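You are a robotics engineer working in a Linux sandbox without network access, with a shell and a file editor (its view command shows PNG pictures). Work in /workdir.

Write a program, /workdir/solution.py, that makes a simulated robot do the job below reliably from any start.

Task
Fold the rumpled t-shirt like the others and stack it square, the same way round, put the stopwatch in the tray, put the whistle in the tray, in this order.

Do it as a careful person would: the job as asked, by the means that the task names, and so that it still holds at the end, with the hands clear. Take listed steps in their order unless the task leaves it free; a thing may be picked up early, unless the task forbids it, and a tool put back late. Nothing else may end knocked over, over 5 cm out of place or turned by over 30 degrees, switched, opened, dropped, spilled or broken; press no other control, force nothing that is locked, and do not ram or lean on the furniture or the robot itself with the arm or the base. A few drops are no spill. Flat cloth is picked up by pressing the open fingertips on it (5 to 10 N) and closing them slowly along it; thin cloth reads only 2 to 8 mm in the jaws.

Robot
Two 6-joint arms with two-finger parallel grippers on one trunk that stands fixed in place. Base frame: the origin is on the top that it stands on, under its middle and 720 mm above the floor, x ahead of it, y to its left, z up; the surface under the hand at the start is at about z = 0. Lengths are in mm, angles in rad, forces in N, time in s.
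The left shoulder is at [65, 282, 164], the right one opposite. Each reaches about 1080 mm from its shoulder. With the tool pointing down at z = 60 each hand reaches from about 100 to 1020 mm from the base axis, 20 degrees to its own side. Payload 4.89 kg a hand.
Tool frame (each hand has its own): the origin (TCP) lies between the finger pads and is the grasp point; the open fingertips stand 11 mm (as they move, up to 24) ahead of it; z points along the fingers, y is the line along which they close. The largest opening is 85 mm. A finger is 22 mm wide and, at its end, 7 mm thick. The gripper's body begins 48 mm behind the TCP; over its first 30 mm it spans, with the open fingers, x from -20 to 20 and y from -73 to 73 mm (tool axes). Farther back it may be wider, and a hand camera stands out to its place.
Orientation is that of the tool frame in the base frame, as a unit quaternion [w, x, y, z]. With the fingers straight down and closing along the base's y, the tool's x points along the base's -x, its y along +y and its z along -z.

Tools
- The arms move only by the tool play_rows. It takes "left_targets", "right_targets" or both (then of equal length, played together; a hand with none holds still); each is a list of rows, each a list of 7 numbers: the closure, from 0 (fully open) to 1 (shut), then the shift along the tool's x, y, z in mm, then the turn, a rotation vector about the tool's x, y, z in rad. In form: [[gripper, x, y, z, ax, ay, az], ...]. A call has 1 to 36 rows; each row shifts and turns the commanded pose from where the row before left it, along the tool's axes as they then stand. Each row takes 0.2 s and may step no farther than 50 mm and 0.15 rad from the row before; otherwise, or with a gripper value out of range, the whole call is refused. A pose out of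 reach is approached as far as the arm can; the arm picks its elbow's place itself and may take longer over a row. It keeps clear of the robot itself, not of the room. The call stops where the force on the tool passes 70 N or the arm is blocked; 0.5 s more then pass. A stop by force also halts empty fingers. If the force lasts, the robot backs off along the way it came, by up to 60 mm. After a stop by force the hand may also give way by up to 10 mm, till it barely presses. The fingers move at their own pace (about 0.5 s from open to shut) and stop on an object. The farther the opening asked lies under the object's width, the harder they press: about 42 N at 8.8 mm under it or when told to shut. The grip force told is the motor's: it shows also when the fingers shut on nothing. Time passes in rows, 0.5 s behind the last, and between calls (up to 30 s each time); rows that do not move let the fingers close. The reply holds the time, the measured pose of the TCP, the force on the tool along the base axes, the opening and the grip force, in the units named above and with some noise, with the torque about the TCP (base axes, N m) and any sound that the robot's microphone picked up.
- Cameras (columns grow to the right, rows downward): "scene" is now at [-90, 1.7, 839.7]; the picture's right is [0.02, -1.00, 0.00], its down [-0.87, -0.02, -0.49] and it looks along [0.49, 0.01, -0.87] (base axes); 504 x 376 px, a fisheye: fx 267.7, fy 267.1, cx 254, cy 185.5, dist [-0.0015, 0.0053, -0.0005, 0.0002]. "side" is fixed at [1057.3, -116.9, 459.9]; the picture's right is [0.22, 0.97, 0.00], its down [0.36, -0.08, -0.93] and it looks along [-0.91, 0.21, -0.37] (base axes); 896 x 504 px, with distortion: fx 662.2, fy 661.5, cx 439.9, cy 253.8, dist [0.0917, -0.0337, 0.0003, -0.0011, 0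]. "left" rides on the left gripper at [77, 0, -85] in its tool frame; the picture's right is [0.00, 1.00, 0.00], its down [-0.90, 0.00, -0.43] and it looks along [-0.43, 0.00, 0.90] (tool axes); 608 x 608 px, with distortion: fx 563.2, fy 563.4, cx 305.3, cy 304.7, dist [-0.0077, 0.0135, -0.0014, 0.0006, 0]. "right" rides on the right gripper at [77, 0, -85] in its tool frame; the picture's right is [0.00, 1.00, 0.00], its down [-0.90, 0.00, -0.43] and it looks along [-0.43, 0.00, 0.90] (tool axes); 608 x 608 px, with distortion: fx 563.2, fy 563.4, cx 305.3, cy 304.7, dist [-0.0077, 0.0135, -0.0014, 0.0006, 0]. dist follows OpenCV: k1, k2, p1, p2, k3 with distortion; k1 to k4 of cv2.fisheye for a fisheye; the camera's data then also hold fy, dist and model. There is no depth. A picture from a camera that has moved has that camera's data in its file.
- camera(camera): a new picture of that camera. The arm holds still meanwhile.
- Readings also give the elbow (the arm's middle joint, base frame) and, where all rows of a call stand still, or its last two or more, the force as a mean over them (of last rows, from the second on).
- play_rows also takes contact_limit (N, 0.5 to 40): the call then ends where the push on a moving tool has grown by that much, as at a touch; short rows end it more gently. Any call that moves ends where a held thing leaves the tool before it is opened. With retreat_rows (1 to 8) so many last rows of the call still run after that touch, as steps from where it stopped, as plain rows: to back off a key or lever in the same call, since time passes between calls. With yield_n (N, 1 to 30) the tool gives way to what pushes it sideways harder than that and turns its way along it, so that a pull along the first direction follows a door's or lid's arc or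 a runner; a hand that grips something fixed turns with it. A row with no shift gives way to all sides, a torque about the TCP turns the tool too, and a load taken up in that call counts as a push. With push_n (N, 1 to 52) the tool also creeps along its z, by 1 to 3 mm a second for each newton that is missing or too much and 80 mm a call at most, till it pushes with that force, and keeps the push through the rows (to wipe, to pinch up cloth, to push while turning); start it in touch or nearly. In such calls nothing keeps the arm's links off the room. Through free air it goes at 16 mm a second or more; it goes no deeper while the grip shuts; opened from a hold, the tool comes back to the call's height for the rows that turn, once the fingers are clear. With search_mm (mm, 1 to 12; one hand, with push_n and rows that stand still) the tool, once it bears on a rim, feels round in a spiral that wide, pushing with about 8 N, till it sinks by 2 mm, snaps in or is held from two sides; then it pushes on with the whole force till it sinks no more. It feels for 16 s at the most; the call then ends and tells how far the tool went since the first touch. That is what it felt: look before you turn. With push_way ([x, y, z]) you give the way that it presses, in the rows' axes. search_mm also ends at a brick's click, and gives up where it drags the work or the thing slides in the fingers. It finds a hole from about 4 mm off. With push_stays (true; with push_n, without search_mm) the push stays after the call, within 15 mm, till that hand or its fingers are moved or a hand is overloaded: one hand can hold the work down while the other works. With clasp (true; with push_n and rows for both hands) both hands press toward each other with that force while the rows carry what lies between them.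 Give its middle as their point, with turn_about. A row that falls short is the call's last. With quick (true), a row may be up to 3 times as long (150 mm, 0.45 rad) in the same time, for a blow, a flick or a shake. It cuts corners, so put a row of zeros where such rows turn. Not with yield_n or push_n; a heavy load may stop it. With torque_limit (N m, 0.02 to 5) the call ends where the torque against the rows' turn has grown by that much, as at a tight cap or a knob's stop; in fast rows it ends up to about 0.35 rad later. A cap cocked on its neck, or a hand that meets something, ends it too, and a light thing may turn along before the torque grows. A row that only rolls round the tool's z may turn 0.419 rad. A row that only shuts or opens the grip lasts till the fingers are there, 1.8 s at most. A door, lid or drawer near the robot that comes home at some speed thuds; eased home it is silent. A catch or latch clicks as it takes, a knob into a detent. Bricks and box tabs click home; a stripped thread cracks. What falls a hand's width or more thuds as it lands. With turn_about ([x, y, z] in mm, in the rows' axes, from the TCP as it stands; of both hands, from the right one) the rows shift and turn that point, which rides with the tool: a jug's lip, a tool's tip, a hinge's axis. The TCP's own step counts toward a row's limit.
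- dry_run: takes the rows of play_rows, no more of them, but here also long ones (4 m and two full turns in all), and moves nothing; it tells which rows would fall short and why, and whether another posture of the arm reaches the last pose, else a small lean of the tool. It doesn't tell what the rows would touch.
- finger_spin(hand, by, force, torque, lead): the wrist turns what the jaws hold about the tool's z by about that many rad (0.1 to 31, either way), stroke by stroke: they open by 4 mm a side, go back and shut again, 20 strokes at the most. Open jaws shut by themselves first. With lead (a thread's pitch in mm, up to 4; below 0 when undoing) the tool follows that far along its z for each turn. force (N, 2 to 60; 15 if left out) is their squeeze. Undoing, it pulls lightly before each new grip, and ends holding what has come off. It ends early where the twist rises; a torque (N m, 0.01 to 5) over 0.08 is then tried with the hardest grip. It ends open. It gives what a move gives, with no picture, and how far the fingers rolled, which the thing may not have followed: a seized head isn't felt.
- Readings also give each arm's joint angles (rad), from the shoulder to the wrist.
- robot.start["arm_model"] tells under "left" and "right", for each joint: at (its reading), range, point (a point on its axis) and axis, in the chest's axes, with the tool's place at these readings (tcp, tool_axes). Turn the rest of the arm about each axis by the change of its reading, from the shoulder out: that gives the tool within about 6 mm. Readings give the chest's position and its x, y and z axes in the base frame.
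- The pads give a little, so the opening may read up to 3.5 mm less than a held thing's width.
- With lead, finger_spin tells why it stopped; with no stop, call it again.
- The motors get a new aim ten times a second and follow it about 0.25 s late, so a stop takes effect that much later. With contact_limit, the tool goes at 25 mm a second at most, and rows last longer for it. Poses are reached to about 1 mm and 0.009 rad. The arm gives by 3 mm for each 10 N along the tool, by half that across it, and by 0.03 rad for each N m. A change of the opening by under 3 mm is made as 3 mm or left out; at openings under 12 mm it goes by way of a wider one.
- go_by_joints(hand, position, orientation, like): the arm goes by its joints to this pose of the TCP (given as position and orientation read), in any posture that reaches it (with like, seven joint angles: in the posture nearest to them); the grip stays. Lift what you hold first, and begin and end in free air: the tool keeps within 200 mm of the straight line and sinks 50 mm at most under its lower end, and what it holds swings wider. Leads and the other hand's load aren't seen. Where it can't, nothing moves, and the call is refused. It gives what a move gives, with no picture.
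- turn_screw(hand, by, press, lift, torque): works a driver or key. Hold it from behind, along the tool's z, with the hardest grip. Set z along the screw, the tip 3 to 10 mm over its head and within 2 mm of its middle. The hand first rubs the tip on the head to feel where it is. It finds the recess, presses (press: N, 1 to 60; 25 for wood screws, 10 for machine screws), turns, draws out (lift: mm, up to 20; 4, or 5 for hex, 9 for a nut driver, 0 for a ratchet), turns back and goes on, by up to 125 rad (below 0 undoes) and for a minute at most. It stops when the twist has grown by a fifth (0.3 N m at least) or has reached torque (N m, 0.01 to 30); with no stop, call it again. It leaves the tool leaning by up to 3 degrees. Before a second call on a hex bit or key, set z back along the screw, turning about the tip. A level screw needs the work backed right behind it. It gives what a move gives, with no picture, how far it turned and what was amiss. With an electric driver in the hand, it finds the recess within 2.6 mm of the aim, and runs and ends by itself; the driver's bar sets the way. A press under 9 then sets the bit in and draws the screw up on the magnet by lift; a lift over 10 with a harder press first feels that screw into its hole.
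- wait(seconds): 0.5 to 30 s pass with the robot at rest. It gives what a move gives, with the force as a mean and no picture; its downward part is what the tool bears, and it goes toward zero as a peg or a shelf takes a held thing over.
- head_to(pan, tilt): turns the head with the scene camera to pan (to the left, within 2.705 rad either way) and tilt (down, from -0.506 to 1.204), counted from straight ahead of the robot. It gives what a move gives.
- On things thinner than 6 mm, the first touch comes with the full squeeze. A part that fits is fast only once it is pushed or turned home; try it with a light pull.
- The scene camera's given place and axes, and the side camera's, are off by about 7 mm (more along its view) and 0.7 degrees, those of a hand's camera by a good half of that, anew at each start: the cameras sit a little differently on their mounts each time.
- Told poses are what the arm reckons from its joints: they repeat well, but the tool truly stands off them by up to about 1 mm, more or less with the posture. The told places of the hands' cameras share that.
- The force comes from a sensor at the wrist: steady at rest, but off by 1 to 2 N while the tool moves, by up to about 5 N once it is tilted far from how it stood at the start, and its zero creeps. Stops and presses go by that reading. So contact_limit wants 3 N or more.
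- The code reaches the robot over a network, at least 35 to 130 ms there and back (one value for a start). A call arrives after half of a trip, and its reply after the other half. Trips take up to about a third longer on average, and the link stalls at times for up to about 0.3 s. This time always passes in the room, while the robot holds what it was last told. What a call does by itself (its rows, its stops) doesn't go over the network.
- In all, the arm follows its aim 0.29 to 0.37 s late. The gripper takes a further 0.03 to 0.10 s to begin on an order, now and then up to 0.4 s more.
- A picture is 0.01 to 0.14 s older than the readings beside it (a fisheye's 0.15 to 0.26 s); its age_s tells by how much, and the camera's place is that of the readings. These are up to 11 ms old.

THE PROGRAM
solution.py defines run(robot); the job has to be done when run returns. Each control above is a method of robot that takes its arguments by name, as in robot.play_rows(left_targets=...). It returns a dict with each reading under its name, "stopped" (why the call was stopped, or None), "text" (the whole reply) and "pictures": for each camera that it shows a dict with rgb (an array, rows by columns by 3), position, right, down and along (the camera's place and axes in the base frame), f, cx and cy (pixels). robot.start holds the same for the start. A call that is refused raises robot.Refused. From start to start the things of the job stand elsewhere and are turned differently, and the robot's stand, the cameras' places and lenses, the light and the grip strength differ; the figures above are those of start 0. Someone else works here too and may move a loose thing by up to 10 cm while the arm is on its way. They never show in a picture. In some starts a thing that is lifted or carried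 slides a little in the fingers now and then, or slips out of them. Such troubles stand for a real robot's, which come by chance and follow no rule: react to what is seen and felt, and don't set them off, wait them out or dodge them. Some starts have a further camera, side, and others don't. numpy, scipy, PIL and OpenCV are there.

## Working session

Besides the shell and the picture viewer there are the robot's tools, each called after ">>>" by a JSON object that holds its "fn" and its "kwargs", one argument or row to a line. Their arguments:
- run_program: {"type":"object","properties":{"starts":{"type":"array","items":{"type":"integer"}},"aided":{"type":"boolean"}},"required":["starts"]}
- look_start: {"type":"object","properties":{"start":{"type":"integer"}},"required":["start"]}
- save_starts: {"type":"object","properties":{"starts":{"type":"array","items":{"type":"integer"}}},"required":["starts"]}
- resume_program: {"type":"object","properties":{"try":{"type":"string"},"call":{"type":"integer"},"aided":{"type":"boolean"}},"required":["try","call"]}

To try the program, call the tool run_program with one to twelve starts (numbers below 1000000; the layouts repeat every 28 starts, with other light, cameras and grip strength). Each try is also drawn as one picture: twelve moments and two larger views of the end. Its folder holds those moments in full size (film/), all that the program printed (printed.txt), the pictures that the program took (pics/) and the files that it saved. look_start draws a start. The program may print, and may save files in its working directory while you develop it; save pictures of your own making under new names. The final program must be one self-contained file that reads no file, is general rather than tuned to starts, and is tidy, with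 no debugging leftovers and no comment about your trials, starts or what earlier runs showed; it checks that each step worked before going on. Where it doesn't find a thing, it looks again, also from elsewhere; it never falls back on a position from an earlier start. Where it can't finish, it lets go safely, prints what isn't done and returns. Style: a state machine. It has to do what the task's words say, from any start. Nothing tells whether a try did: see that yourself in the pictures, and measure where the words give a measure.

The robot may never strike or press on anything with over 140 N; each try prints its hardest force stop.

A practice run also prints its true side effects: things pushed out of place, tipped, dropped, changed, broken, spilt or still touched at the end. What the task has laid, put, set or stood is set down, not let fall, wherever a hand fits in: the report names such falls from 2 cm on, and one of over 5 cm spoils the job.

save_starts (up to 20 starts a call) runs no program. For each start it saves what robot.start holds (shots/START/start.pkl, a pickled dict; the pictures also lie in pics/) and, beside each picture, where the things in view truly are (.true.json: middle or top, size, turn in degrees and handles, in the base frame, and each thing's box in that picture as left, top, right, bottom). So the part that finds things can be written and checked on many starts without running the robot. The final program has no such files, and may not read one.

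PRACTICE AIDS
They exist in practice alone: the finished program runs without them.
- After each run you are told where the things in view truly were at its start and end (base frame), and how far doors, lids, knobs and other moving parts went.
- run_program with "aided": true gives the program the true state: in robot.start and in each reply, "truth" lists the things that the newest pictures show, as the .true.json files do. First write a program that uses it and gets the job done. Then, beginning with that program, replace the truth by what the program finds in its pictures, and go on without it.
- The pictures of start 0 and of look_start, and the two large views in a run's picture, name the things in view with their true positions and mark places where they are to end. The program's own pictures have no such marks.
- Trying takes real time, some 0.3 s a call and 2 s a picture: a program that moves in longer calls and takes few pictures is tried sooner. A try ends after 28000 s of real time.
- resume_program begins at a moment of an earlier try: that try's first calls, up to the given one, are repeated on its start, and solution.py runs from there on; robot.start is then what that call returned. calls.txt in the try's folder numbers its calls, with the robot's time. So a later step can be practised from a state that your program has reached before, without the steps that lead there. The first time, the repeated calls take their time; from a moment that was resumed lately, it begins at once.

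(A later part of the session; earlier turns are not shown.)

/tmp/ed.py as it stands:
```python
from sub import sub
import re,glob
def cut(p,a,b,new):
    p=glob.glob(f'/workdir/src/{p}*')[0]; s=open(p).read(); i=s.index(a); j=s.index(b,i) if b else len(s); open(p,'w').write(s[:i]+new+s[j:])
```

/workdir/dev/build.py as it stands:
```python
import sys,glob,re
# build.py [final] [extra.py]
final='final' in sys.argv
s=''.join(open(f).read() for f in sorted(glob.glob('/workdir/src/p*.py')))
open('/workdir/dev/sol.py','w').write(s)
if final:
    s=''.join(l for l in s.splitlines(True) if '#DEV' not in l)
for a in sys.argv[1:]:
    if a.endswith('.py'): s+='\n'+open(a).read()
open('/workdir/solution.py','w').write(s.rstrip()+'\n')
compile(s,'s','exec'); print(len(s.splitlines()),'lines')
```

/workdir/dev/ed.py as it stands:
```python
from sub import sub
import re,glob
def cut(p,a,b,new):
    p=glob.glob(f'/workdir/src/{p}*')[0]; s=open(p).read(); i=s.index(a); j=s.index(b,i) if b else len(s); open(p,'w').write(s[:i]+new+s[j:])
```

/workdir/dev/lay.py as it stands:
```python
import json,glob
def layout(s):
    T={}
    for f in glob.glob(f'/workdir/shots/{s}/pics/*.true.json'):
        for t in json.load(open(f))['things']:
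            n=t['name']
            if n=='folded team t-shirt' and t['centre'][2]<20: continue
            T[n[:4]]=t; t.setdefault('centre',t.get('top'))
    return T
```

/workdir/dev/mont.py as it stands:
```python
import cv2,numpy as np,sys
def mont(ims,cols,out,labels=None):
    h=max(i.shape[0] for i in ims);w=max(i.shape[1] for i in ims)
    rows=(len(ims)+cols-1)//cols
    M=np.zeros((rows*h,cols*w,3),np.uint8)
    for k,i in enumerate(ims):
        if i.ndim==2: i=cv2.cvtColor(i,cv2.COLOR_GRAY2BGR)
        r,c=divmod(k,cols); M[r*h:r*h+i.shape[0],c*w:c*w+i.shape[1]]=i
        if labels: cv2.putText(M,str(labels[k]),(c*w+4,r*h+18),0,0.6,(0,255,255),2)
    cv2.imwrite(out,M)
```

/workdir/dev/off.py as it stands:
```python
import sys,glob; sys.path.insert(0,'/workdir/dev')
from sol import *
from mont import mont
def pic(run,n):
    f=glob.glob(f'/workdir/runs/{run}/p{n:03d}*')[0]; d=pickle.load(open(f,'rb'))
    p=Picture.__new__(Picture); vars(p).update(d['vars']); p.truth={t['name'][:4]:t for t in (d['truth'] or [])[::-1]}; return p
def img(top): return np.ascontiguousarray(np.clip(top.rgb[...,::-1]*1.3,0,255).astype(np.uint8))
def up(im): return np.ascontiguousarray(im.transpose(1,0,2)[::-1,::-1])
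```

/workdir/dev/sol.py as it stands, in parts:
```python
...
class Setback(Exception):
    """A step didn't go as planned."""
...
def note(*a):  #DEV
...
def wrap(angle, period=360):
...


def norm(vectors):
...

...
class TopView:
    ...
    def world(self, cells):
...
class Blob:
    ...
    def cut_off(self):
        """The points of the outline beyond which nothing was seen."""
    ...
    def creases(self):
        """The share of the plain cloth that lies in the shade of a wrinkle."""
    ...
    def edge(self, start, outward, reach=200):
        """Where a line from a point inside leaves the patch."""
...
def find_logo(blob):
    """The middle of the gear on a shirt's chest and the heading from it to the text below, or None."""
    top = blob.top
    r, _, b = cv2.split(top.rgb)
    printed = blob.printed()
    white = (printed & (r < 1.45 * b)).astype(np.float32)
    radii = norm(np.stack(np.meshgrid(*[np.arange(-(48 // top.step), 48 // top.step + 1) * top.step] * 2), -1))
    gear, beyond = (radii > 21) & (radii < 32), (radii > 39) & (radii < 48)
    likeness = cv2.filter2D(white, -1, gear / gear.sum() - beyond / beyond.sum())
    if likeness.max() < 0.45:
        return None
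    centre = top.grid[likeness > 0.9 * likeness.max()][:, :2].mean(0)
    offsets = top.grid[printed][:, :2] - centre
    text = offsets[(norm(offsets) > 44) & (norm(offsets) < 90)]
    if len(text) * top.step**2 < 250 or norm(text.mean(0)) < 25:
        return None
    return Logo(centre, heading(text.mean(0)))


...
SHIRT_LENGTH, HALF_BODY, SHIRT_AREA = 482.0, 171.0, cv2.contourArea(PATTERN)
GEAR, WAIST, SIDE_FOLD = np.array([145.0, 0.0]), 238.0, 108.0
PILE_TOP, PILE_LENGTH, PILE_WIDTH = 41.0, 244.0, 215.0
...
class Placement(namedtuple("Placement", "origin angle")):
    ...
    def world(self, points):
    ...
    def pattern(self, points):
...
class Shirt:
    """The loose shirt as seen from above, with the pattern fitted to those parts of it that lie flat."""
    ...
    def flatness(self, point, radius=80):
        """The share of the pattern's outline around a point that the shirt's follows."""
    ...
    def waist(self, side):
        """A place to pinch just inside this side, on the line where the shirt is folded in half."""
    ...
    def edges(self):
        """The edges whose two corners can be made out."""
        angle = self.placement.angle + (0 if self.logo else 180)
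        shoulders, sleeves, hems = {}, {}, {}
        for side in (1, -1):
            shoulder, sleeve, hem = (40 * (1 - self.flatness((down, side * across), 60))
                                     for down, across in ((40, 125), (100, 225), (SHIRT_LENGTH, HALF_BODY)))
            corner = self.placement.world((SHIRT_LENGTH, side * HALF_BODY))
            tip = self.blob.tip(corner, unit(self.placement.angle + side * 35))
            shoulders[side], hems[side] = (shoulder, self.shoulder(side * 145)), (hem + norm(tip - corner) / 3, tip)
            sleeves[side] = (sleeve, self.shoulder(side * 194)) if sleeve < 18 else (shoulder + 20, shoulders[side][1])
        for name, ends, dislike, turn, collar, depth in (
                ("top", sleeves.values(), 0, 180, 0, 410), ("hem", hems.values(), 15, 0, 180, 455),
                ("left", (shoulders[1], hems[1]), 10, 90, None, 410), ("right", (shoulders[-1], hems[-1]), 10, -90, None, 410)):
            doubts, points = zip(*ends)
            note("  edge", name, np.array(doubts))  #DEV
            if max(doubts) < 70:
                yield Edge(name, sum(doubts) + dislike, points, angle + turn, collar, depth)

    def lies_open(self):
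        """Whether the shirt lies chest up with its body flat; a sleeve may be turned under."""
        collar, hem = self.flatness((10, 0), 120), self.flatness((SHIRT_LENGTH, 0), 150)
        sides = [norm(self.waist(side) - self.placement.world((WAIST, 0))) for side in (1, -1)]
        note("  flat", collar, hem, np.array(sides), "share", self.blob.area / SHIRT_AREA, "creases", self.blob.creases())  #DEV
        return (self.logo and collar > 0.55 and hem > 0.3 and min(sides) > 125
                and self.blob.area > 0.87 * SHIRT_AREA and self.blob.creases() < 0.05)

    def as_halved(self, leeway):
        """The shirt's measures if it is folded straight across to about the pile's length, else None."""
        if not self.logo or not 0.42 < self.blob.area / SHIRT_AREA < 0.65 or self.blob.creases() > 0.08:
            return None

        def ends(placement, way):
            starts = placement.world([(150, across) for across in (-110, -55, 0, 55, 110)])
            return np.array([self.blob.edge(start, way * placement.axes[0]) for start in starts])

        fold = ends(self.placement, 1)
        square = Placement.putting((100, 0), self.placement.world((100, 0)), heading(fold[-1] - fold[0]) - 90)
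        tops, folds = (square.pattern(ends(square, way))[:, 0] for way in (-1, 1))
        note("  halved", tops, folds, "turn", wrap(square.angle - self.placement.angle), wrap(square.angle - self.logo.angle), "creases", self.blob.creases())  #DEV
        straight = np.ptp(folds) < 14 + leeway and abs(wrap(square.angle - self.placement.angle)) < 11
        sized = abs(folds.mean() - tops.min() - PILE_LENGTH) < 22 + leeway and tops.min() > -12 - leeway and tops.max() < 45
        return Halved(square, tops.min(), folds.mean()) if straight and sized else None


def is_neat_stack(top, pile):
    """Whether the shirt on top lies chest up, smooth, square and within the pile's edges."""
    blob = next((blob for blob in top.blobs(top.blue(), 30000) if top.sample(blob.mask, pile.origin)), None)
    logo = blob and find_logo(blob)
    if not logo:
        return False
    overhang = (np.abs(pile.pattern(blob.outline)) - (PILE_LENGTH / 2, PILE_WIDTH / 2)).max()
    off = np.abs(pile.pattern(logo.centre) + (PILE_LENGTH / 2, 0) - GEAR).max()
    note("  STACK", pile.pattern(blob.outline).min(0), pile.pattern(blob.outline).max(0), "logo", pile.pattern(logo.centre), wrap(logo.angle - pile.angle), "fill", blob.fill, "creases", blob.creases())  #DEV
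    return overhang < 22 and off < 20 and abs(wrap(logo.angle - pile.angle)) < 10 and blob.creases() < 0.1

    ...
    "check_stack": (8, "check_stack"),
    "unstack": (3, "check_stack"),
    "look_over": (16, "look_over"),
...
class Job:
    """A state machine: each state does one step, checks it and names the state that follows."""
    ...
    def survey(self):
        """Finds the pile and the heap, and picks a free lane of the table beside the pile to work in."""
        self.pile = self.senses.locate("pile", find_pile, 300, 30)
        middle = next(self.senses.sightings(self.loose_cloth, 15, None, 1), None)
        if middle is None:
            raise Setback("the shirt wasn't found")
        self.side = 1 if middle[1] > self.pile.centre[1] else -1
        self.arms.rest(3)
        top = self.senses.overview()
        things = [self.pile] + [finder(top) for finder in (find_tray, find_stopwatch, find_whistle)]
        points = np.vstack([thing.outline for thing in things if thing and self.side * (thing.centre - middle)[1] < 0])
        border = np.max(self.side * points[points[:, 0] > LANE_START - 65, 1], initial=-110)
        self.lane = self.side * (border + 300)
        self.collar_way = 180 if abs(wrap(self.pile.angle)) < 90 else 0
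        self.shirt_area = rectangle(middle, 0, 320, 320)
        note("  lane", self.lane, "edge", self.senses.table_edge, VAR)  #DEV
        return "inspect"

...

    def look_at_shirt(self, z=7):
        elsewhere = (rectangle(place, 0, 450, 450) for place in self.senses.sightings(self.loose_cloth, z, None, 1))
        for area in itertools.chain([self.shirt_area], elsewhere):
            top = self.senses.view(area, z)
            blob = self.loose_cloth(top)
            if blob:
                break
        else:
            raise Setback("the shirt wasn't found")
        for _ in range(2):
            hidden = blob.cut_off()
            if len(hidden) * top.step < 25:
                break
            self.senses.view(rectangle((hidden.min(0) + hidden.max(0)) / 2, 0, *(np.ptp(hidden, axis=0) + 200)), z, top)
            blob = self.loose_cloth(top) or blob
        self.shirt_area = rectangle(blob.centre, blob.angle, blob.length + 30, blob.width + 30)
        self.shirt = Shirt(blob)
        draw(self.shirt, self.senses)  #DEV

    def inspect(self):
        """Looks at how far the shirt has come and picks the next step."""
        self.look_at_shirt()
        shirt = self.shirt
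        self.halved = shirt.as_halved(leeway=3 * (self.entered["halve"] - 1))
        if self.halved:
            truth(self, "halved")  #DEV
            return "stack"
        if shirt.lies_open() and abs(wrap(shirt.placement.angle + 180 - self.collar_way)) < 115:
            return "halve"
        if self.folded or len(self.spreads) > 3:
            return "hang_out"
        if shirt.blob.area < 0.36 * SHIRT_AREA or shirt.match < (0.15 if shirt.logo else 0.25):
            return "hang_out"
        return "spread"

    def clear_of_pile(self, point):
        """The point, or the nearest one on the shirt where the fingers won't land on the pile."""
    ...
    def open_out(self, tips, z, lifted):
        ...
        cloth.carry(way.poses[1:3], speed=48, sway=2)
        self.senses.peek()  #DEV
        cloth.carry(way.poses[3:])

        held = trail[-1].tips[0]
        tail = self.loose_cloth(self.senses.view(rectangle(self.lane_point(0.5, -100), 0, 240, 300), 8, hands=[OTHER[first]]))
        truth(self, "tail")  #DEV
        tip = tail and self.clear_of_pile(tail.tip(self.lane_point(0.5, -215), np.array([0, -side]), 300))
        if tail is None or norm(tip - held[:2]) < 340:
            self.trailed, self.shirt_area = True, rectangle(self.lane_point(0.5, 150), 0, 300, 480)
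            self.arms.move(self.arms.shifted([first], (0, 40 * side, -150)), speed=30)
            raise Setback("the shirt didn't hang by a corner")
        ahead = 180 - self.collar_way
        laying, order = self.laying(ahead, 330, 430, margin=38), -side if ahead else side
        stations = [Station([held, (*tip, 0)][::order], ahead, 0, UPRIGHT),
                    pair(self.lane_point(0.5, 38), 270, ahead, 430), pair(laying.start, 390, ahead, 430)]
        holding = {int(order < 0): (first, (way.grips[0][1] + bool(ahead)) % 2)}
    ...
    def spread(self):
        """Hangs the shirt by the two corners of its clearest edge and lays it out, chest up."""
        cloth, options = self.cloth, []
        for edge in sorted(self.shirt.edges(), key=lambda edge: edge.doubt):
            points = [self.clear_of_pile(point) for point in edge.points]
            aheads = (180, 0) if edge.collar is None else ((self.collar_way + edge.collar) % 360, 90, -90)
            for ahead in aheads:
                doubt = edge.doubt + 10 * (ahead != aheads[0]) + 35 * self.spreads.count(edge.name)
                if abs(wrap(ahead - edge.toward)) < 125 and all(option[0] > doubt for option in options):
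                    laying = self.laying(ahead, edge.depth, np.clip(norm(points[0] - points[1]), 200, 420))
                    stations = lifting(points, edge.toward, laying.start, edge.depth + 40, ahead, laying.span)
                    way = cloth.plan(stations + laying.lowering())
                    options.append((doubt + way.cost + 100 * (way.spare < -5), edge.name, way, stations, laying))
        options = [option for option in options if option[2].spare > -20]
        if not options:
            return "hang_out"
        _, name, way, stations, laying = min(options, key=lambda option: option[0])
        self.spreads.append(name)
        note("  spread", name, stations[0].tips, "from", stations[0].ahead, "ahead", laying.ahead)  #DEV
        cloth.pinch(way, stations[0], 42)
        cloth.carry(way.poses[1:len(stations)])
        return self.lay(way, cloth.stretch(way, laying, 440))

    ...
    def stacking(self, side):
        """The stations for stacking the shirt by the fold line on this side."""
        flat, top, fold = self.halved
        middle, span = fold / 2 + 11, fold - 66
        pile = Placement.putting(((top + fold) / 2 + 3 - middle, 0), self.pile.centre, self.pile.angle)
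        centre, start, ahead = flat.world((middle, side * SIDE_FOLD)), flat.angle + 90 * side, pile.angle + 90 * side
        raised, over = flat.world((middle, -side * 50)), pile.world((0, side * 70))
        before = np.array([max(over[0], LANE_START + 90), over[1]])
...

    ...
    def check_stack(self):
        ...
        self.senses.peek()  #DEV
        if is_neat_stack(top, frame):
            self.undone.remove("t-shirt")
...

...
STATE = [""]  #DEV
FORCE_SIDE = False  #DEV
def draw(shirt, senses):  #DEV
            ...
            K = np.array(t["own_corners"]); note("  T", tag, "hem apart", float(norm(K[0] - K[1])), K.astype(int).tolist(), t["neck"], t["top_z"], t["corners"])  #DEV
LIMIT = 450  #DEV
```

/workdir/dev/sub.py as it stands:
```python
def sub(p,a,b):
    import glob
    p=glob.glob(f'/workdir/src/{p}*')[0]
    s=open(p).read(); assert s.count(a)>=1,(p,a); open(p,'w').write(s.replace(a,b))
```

```bash
cd /workdir; cat > dev/s2.sh <<'E'
for d in $(ls -dv runs/$1*); do printf "\n%s: " ${d#runs/}; grep -E "STATE|SETBACK|lane|  spread |  flat|  halved|STACK" $d/log.txt | awk '/^STATE/{if($2!="inspect"&&$2!="pat_down"&&$2!="set_down"&&$2!="look_over"&&$2!="survey")printf "%s@%d ",$2,$3; next}/lane/{printf "lane %d ",$2; next}/  spread/{printf "%s ",$2; next}/  flat/{printf "(%s) ",$7; next}/SETBACK/{printf "!%s! ",substr($0,9,50); next}{gsub(/\.0/,""); sub(/creases.*/,""); printf "%s",$0}'; done; echo
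E
sh dev/s2.sh 032; python3 dev/m.py 032; python3 dev/st.py 032
```

```text
032_start70: lane -242 (0.21) hang_out@10   halved [66, 31, -11, -15, -25] [247, 247, 252, 258, 266] turn -32.84 -34.5 (0.63) spread@58 top (0.95) halve@92   halved [17, 4, 6, 4, 7] [254, 253, 257, 257, 254] turn 3.64 3.59 stack@120 check_stack@170   STACK [-124, -112] [128, 110] logo [26, -17] -4.55 fill 0.93 pick_up@178 !the stopwatch is no longer where it was! pick_up@190 pick_up@221 
032_start71: lane -295 (0.21) hang_out@9 (0.7) spread@59 top (1.01) halve@92   halved [17, 5, 12, 8, 12] [254, 256, 257, 257, 255] turn 5.19 2.59 stack@115 check_stack@167   STACK [-116, -102] [130, 114] logo [29.43, -4] -0.92 fill 0.95 pick_up@180 pick_up@207 !the whistle is no longer where it was! pick_up@225 
032_start72: lane 277 (0.21) hang_out@17 (0.71) spread@74 top (0.97) halve@103   halved [8, 6, 4, 2, 4] [253, 255, 255, 255, 253] turn 0.52 14 stack@132 check_stack@195   STACK [-121.67, -112.47] [134.88, 104.89] logo [361, 13] -12.45 fill 0.82 unstack@201 !the shirt didn't hang by a corner! check_stack@235   STACK [-120.74, -111.18] [106.82, 93.76] logo [16.37, -118] -2.42 fill 0.81 pick_up@251 pick_up@275 
032_start73: lane -359 (0.21) hang_out@9   halved [68, 35, -4, -12, -27] [239, 238, 239, 239, 238] turn -35.34 -35.11 (0.57) spread@66 top (0.94) halve@100   halved [15, 9, 9, 7, 9] [254, 256, 256, 254, 252] turn 3.38 2.68 stack@127 check_stack@181   STACK [-1236, -101.86] [127.36, 111.67] logo [25.16, -5.1] -2.5 fill 0.94 pick_up@189 pick_up@220 
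032_start74: lane -204 (0.22) hang_out@10 (0.73) spread@62 top (1.05) halve@103   halved [22, 2, 17, 5, 22] [261, 263, 264, 262, 261] turn 14 1.39 stack@131 check_stack@184   STACK [-120.28, -108] [131.13, 111.31] logo [20.53, 0.83] -0.53 fill 0.92 pick_up@194 pick_up@222 
032_start75: lane -305 (0.21) hang_out@11 (0.72) spread@62 top (1.03) halve@95   halved [16, 3, 11, 10, 12] [257, 258, 260, 259, 257] turn 2.86 1.98 stack@119 check_stack@170   STACK [-128, -114] [132, 100] logo [20.67, -5.78] -3.93 fill 0.9 pick_up@181 pick_up@207 
032_start76: lane -290 (0.21) hang_out@14 (0.69) spread@65 top (0.97) halve@100   halved [11, 9, 5, 3, 5] [252, 252, 252, 252, 252] turn 3.9 2.75 stack@124 check_stack@170   STACK [-1227, -119.71] [129.58, 104.11] logo [29.13, -6.9] -4.46 fill 0.94 pick_up@182 !the stopwatch is no longer where it was! pick_up@203 pick_up@231 
032_start78: lane -246 (0.22) hang_out@13 (0.72) spread@62 top (1.06) halve@96   halved [10, 6, 4, 2, 2] [257, 257, 259, 257, 257] turn 3.9 0.84 stack@123 check_stack@174   STACK [-120.81, -117.66] [128.61, 1075] logo [305, -14.13] -2.51 fill 0.94 pick_up@191 pick_up@214 
032_start79: lane -377 (0.2) hang_out@8 (0.7) spread@68 top (0.95) halve@101   halved [22, 3, 16, 3, 19] [253, 252, 253, 255, 252] turn -1.3 0.73 stack@130 check_stack@182   STACK [-122.98, -111.38] [131.64, 115.33] logo [201, 06] 0.59 fill 0.92 pick_up@196 pick_up@227 
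032_start80: lane -313 (0.21) hang_out@9   halved [73, 37, -5, -14, -32] [238, 237, 237, 237, 238] turn -35.69 -37.4 (0.59) spread@58 top (0.95) spread@86 left (0.89) halve@117   halved [7, 10, 9, 7, 16] [253, 253, 254, 254, 253] turn -2.86 -2.35 stack@141 check_stack@193   STACK [-120.9, -983] [131.42, 1099] logo [25.45, 3.49] 1.81 fill 0.91 pick_up@205 pick_up@232 
032_start81: lane -308 (0.21) hang_out@8 (0.71) spread@69 top (1.01) halve@104   halved [23, 7, 19, 5, 21] [258, 258, 260, 260, 258] turn 0 -0.31 stack@137 check_stack@188   STACK [-116.64, -100.32] [132.24, 108.1] logo [25.34, -3.87] 0.58 fill 0.94 pick_up@198 pick_up@225 
032_start83: lane -251 (0.21) hang_out@11 (0.71) spread@60 top (1.02) halve@95   halved [18, 6, 14, 8, 15] [259, 259, 261, 261, 258] turn 1.56 1.25 stack@117 check_stack@168   STACK [-1279, -103.43] [123.21, 102.72] logo [18.19, -6.18] -1.52 fill 0.93 pick_up@182 pick_up@211 
032_start70 ['-1'] corners [[-115, -95], [-107, 92], [128, -103], [121, 108]] neck [-111, -9] hem [[-99, -30], [-82, 21]] mid [15, 1] z 76.0 est [4, 0] 1.0 {}
032_start71 ['1'] corners [[-114, -96], [-116, 105], [126, -91], [122, 106]] neck [-103, -2] hem [[-100, -16], [-109, 67]] mid [14, 5] z 71.0 est [4, 3] -1.0 {}
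032_start72 ['-1'] corners [[-357, -894], [-374, -576], [-435, -564], [-441, -862]] neck [-424, -768] hem [[-435, -866], [-458, -734]] mid [-396, -743] z 76.0 est [3, 1] -2.0 {}
032_start73 ['1'] corners [[-117, -95], [-113, 116], [121, -94], [124, 96]] neck [-103, 0] hem [[-113, -18], [-107, 64]] mid [11, 5] z 71.0 est [3, -1] -0.5 {}
032_start74 ['1'] corners [[-114, -104], [-113, 105], [118, -100], [117, 97]] neck [-117, 1] hem [[-104, -34], [-110, 43]] mid [7, 0] z 72.0 est [-2, -3] -0.9 {}
032_start75 ['-1'] corners [[-107, -94], [-103, 104], [124, -96], [137, 105]] neck [-104, 10] hem [[-103, -26], [-93, 30]] mid [18, 4] z 70.0 est [3, 6] 1.0 {}
032_start76 ['-1'] corners [[-110, -101], [-104, 96], [130, -106], [133, 99]] neck [-93, 1] hem [[-102, -42], [-95, 21]] mid [23, -7] z 71.0 est [5, -1] -0.2 {}
032_start78 ['-1'] corners [[-114, -108], [-107, 101], [121, -106], [125, 102]] neck [-99, -8] hem [[-112, -32], [-106, 39]] mid [16, -5] z 70.0 est [2, 0] 0.5 {}
032_start79 ['1'] corners [[-105, -101], [-112, 103], [129, -101], [120, 108]] neck [-109, -3] hem [[-96, -42], [-97, 62]] mid [13, 3] z 70.0 est [2, 3] 0.1 {}
032_start80 ['1'] corners [[-118, -84], [-110, 103], [116, -68], [125, 103]] neck [-111, -8] hem [[-115, -1], [-104, 42]] mid [9, 6] z 85.0 est [5, 1] -1.1 {}
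032_start81 ['1'] corners [[-101, -93], [-106, 106], [129, -96], [129, 100]] neck [-104, -5] hem [[-93, -18], [-106, 46]] mid [17, 5] z 72.0 est [4, 0] -0.8 {}
032_start83 ['1'] corners [[-118, -95], [-117, 102], [117, -95], [123, 95]] neck [-115, 0] hem [[-106, -15], [-113, 40]] mid [6, 0] z 70.0 est [3, -3] 0.0 {}
```

View /workdir/v/a.png

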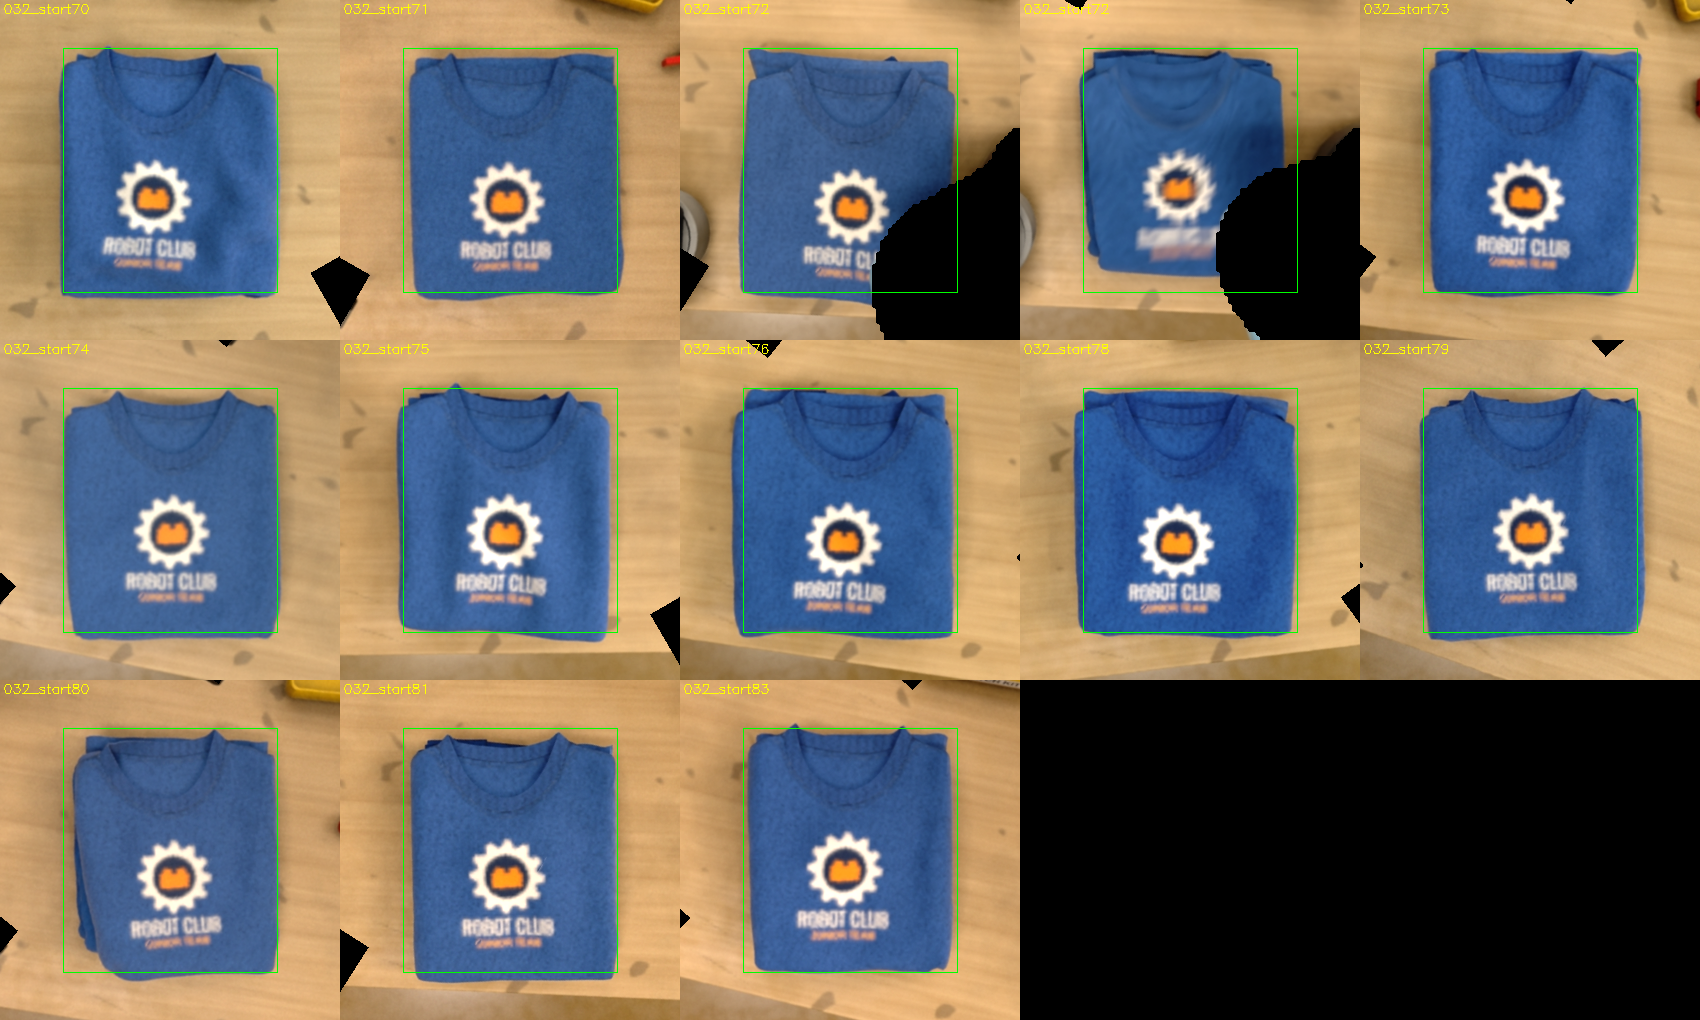

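```bash
cd /workdir && grep -E "flat|edge " runs/032_start80/log.txt | cut -c1-120; grep -A3 -B8 "no longer" runs/032_start70/log.txt runs/032_start71/log.txt runs/032_start76/log.txt | grep -E "found|seen|move" | cut -c14-170; python3 dev/v.py 032 'd*,p*_stack_s*,p*unstack*' 300 80,72
```

```text
  lane -313.29 edge 678.0 {}
  flat 0.38 0.0 [20.0, 150.0] share 0.21 creases 0.14
  flat 1.0 0.0 [150.0, 25.0] share 0.59 creases 0.02
  edge top [0.0, 0.0]
  edge hem [77.37, 158.99]
  edge left [0.0, 77.37]
  edge right [0.0, 158.99]
  flat 0.43 1.0 [150.0, 150.0] share 0.95 creases 0.0
  edge top [0.0, 0.0]
  edge hem [7.42, 10.56]
  edge left [0.0, 7.42]
  edge right [24.0, 10.56]
  flat 1.0 1.0 [134.0, 147.0] share 0.89 creases 0.0
t70/log.txt-  move 2.47 ('left', 1, 12) Grip(angle=90, width=46, least=38, dislike=0) [238.7, 228.11, 30.16]
t70/log.txt-  seen [243.0, 93.0] 45.0 61.1 46.25 [[244.0, 98.0, 10.0, -45.0]]
t70/log.txt-  seen [205.25, 49.75] 45.0 51.2 46.96 [[201.0, 50.0, 10.0, -45.0]]
t71/log.txt-  move 3.38 ('left', 0, 12) Grip(angle=100, width=22, least=3, dislike=0) [196.08, 238.38, 32.47]
t71/log.txt-  seen [357.59, 301.87] -67.08 51.41 22.38 [[360.0, 294.0, 9.0, -81.0]]
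t71/log.txt-  seen [380.48, 272.66] -78.16 47.0 23.0 [[388.0, 256.0, 9.0, -95.0]]
t76/log.txt-  move 5.26 ('right', 0, 12) Grip(angle=90, width=46, least=38, dislike=0) [229.24, 350.2, 30.16]
t76/log.txt-  seen [217.48, 30.88] 11.89 66.25 46.32 [[214.0, 32.0, 10.0, 102.0]]
t76/log.txt-  seen [196.74, -15.37] 8.53 74.03 48.72 [[191.0, -18.0, 10.0, 98.0]]
16
```

View /workdir/v/a.png

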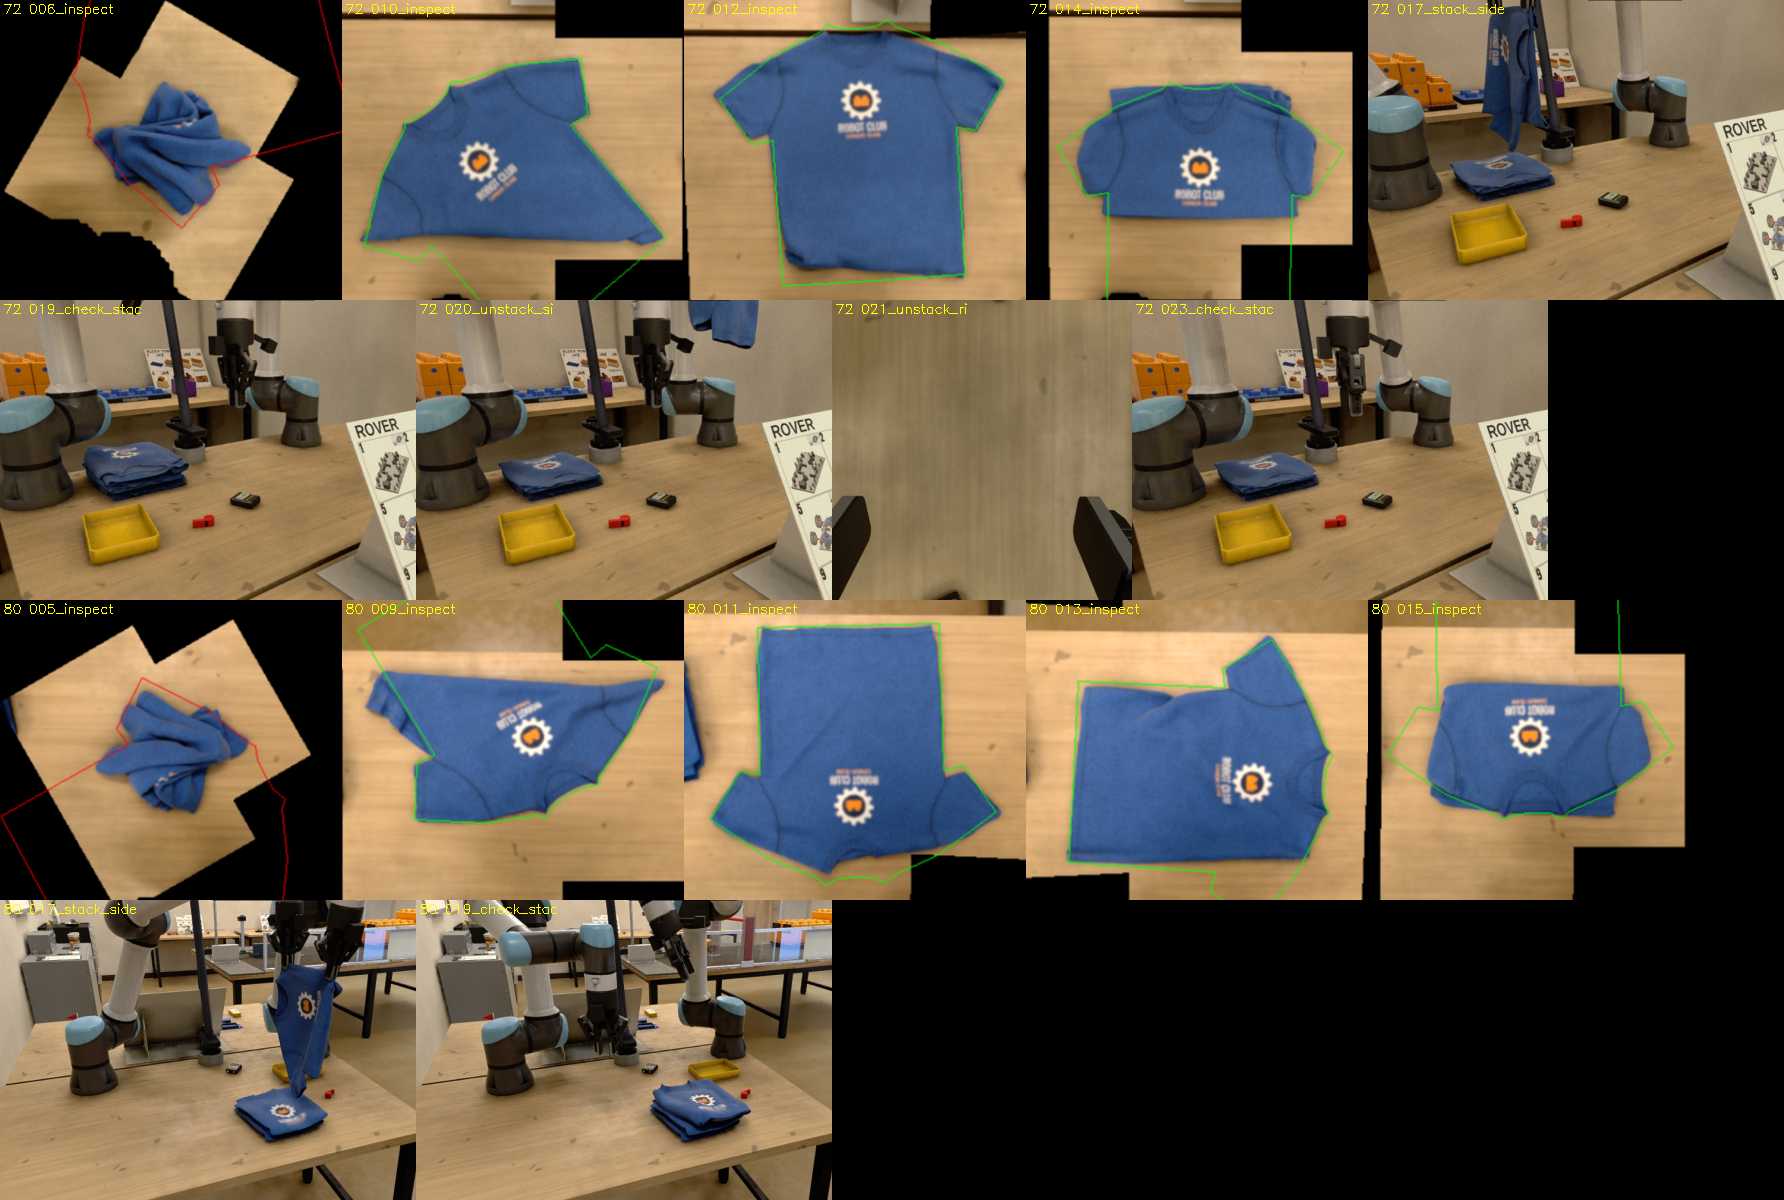

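```bash
cd /workdir; sed -i 's/gsub(\/\\.0\/,"");/gsub(\/\\.[0-9]+\/,"");/' dev/s2.sh; for r in 023 024; do for d in runs/${r}_*; do echo $d; grep -E "  flat|  spread |SETBACK" $d/log.txt | tail -n +2 | sed 's/\[\[.*\]\]//' | cut -c1-75 | tr '\n' ';'; echo; done; done; python3 dev/v.py 024 'd*' 230 12,21
```

```text
runs/023_start1
  flat 1.0 0.11 [150.0, 88.0] share 0.71 creases 0.01;  spread top  from 220.35 ahead 180;  flat 1.0 1.0 [150.0, 150.0] share 1.0 creases 0.01;
runs/023_start12
SETBACK stopped in row 3 (right hand): the force on the tool passed its lim;  flat 0.37 0.0 [20.0, 150.0] share 0.21 creases 0.1;  flat 1.0 0.09 [150.0, 83.0] share 0.69 creases 0.0;  spread left  from 131.98 ahead 180;  flat 1.0 1.0 [138.0, 150.0] share 0.9 creases 0.0;  flat 0.86 0.0 [85.0, 150.0] share 0.49 creases 0.01;SETBACK the shirt didn't hang by a corner;  flat 0.91 0.0 [20.0, 20.0] share 0.27 creases 0.07;
runs/023_start21
  flat 1.0 0.13 [150.0, 86.0] share 0.71 creases 0.01;  spread top  from 220.29 ahead 180;SETBACK an arm fell short;  flat 1.0 0.13 [150.0, 87.0] share 0.71 creases 0.01;  spread left  from 132.16 ahead 180;  flat 1.0 1.0 [133.0, 150.0] share 0.89 creases 0.0;  flat 0.82 0.0 [90.0, 150.0] share 0.5 creases 0.03;
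runs/023_start4
  flat 1.0 0.11 [150.0, 89.0] share 0.7 creases 0.01;  spread top  from 219.89 ahead 180;  flat 1.0 1.0 [150.0, 150.0] share 0.99 creases 0.01;  flat 0.83 0.0 [150.0, 150.0] share 0.54 creases 0.02;SETBACK the shirt didn't hang by a corner;  flat 1.0 0.0 [20.0, 20.0] share 0.24 creases 0.15;
runs/023_start7
  flat 1.0 0.13 [150.0, 87.0] share 0.71 creases 0.0;  spread top  from 218.7 ahead 180;  flat 1.0 1.0 [150.0, 150.0] share 1.02 creases 0.0;  flat 0.8 0.0 [150.0, 150.0] share 0.57 creases 0.01;  flat 1.0 0.08 [150.0, 60.0] share 0.64 creases 0.01;
runs/023_start8
  flat 1.0 0.09 [150.0, 77.0] share 0.69 creases 0.01;  spread top  from 219.98 ahead 180;  flat 1.0 1.0 [150.0, 150.0] share 1.0 creases 0.01;
runs/024_start0
  flat 1.0 0.11 [150.0, 98.0] share 0.74 creases 0.01;  spread top  from 220.79 ahead 180;  flat 1.0 1.0 [150.0, 150.0] share 1.03 creases 0.01;
runs/024_start12
  flat 1.0 0.11 [150.0, 82.0] share 0.69 creases 0.0;  spread left  from 131.58 ahead 180;  flat 1.0 1.0 [139.0, 150.0] share 0.92 creases 0.0;
runs/024_start21
  flat 1.0 0.11 [150.0, 81.0] share 0.69 creases 0.01;  spread left  from 132.15 ahead 180;  flat 1.0 1.0 [136.0, 150.0] share 0.91 creases 0.0;
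runs/024_start26
  flat 1.0 0.11 [150.0, 76.0] share 0.69 creases 0.01;  spread top  from 219.87 ahead 180;  flat 1.0 1.0 [150.0, 150.0] share 0.98 creases 0.01;
runs/024_start3
  flat 1.0 0.09 [150.0, 86.0] share 0.71 creases 0.01;  spread top  from 219.54 ahead 180;  flat 1.0 1.0 [150.0, 150.0] share 1.03 creases 0.0;
runs/024_start7
  flat 1.0 0.13 [150.0, 82.0] share 0.71 creases 0.02;  spread top  from 221.53 ahead 180;  flat 1.0 1.0 [150.0, 150.0] share 1.03 creases 0.0;
8
```

View /workdir/v/a.png

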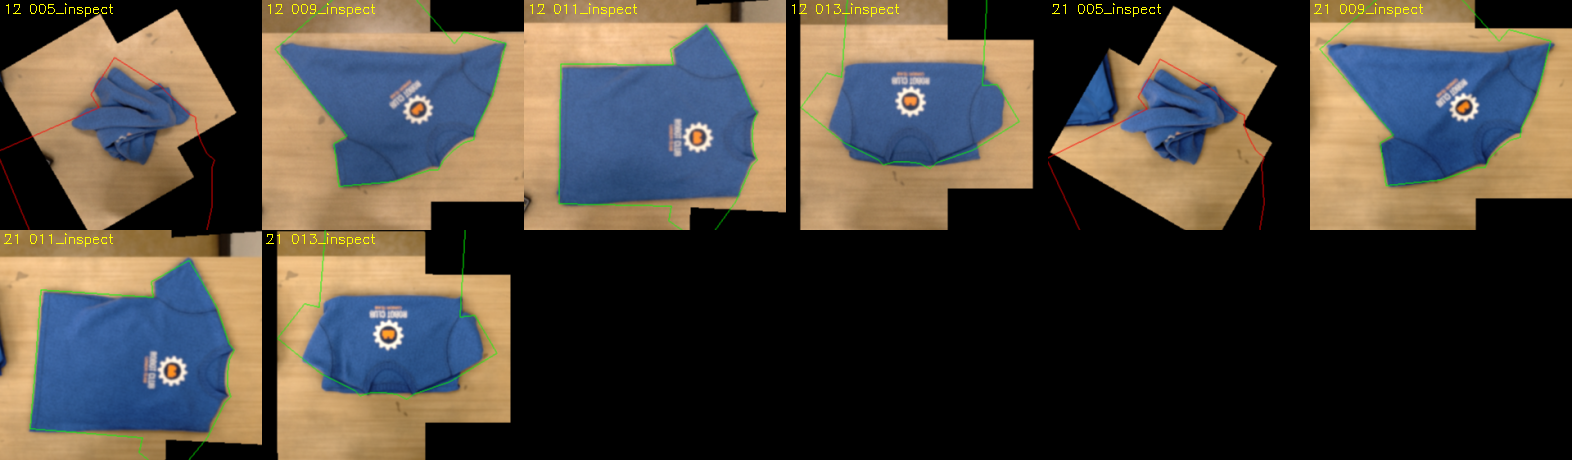

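```bash
cd /workdir && PYTHONPATH=dev:$PYTHONPATH python3 - <<'E'
from ed import *
sub('p4','238.0, 108.0','241.0, 108.0')
sub('p6','(top + fold) / 2 + 3 - middle','(top + fold) / 2 + 5 - middle')
sub('p4','("hem", hems.values(), 15,','("hem", hems.values(), 35,')
sub('p4','hems[1]), 10, 90','hems[1]), 30, 90')
sub('p4','hems[-1]), 10, -90','hems[-1]), 30, -90')
sub('p6','35 * self.spreads.count(edge.name)','(45 if self.spreads[-1:] == [edge.name] else 5) * self.spreads.count(edge.name)')
cut('p4','    def lies_open','    def as_halved','''    def lies_open(self, leeway):
        """Whether the shirt lies chest up with its body flat; with enough leeway a sleeve may be turned under."""
        collar, hem = self.flatness((10, 0), 120), self.flatness((SHIRT_LENGTH, 0), 150)
        sides = [norm(self.waist(side) - self.placement.world((WAIST, 0))) for side in (1, -1)]
        sleeves = [self.flatness((150, side * 240), 70) for side in (1, -1)]
        note("  flat", collar, hem, np.array(sides), "share", self.blob.area / SHIRT_AREA, "creases", self.blob.creases(), np.array(sleeves))  #DEV
        return (self.logo and hem > (0.3 if collar > 0.55 else 0.7) and min(sides) > 138 - 6 * leeway
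                and min(sleeves) > 0.25 - 0.15 * leeway and self.blob.area > 0.87 * SHIRT_AREA and self.blob.creases() < 0.05)

''')
cut('p4','    overhang = ',None,'''    outline = pile.pattern(blob.outline)
    overhang = (np.abs(outline) - (PILE_LENGTH / 2, PILE_WIDTH / 2)).max()
    off = np.abs(pile.pattern(logo.centre) + (PILE_LENGTH / 2, 0) - GEAR).max()
    square = abs(wrap(logo.angle - pile.angle)) < (30 if len(blob.cut_off()) else 9)
    note("  STACK", outline.min(0), outline.max(0), "logo", pile.pattern(logo.centre), wrap(logo.angle - pile.angle), "fill", blob.fill, "creases", blob.creases())  #DEV
    # The bare pile lies lower than the plane of this view, so it looks shorter than it is.
    covered = np.ptp(outline[:, 0]) > PILE_LENGTH - 9
    return covered and square and overhang < 21 and off < 21 and blob.creases() < 0.06
''')
sub('p6','"unstack": (3, "check_stack")','"unstack": (3, "inspect")')
sub('p6','''    def look_at_shirt(self, z=7):
''','''    def look_at_shirt(self, z=7):
        """The shirt as it lies off the pile, or None."""
''')
sub('p6','''        else:
            raise Setback("the shirt wasn't found")
        for _ in range(2):''','''        else:
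            return None
        for _ in range(2):''')
sub('p6','''        self.shirt = Shirt(blob)
        draw(self.shirt, self.senses)  #DEV
''','''        return Shirt(blob)
''')
sub('p6','''        self.look_at_shirt()
        shirt = self.shirt
''','''        self.shirt = shirt = self.look_at_shirt()
        if shirt is None:
            return "check_stack" if self.entered["stack"] else "survey"
        draw(self.shirt, self.senses)  #DEV
''')
sub('p6','if shirt.lies_open() and abs(wrap(shirt.placement.angle + 180 - self.collar_way)) < 115:','''turned = abs(wrap(shirt.placement.angle + 180 - self.collar_way))
        if shirt.lies_open(leeway=np.clip(self.entered["spread"] - 1, 0, 2)) and turned < 115:''')
sub('p6','        if is_neat_stack(top, frame):','        if FORCE_UNSTACK and not self.entered["unstack"]: is_neat_stack(top, frame); return "unstack"  #DEV\n        if is_neat_stack(top, frame):')
sub('p6','''            points = [self.clear_of_pile(point) for point in edge.points]''','''            if FORCE_SIDE and self.entered["spread"] == 1 and edge.name == "top": continue  #DEV
            points = [self.clear_of_pile(point) for point in edge.points]''')
sub('p9','FORCE_SIDE = False','FORCE_SIDE = FORCE_UNSTACK = False')
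sub('p9','LIMIT = 450','LIMIT = 800')
E
cat > dev/force.py <<'E'
FORCE_SIDE = FORCE_UNSTACK = True
def run(robot):
    job=Job(robot); job.look_over=lambda:"done"; job.run()
E
python3 dev/build.py dev/force.py && sed -i 's/norm(tip - held\[:2\]) < 340/False/' dev/sol.py; python3 dev/fake.py 0; grep -E "STATE|SETB|flat" /tmp/f/log.txt | tr '\n' ' '
```

```text
1675 lines
STATE survey 0.0 STATE inspect 4.2   flat 0.0 0.59 [20.0, 20.0] share 0.2 creases 0.22 [0.0, 0.0] STATE hang_out 6.1 STATE inspect 46.1   flat 1.0 0.12 [150.0, 125.0] share 0.76 creases 0.0 [1.0, 0.91] STATE spread 49.2 STATE inspect 72.9   flat 1.0 1.0 [150.0, 150.0] share 1.01 creases 0.0 [1.0, 1.0] STATE halve 76.2 STATE inspect 91.6 STATE stack 94.3 STATE pat_down 118.9 STATE check_stack 127.9 STATE unstack 130.0 
```

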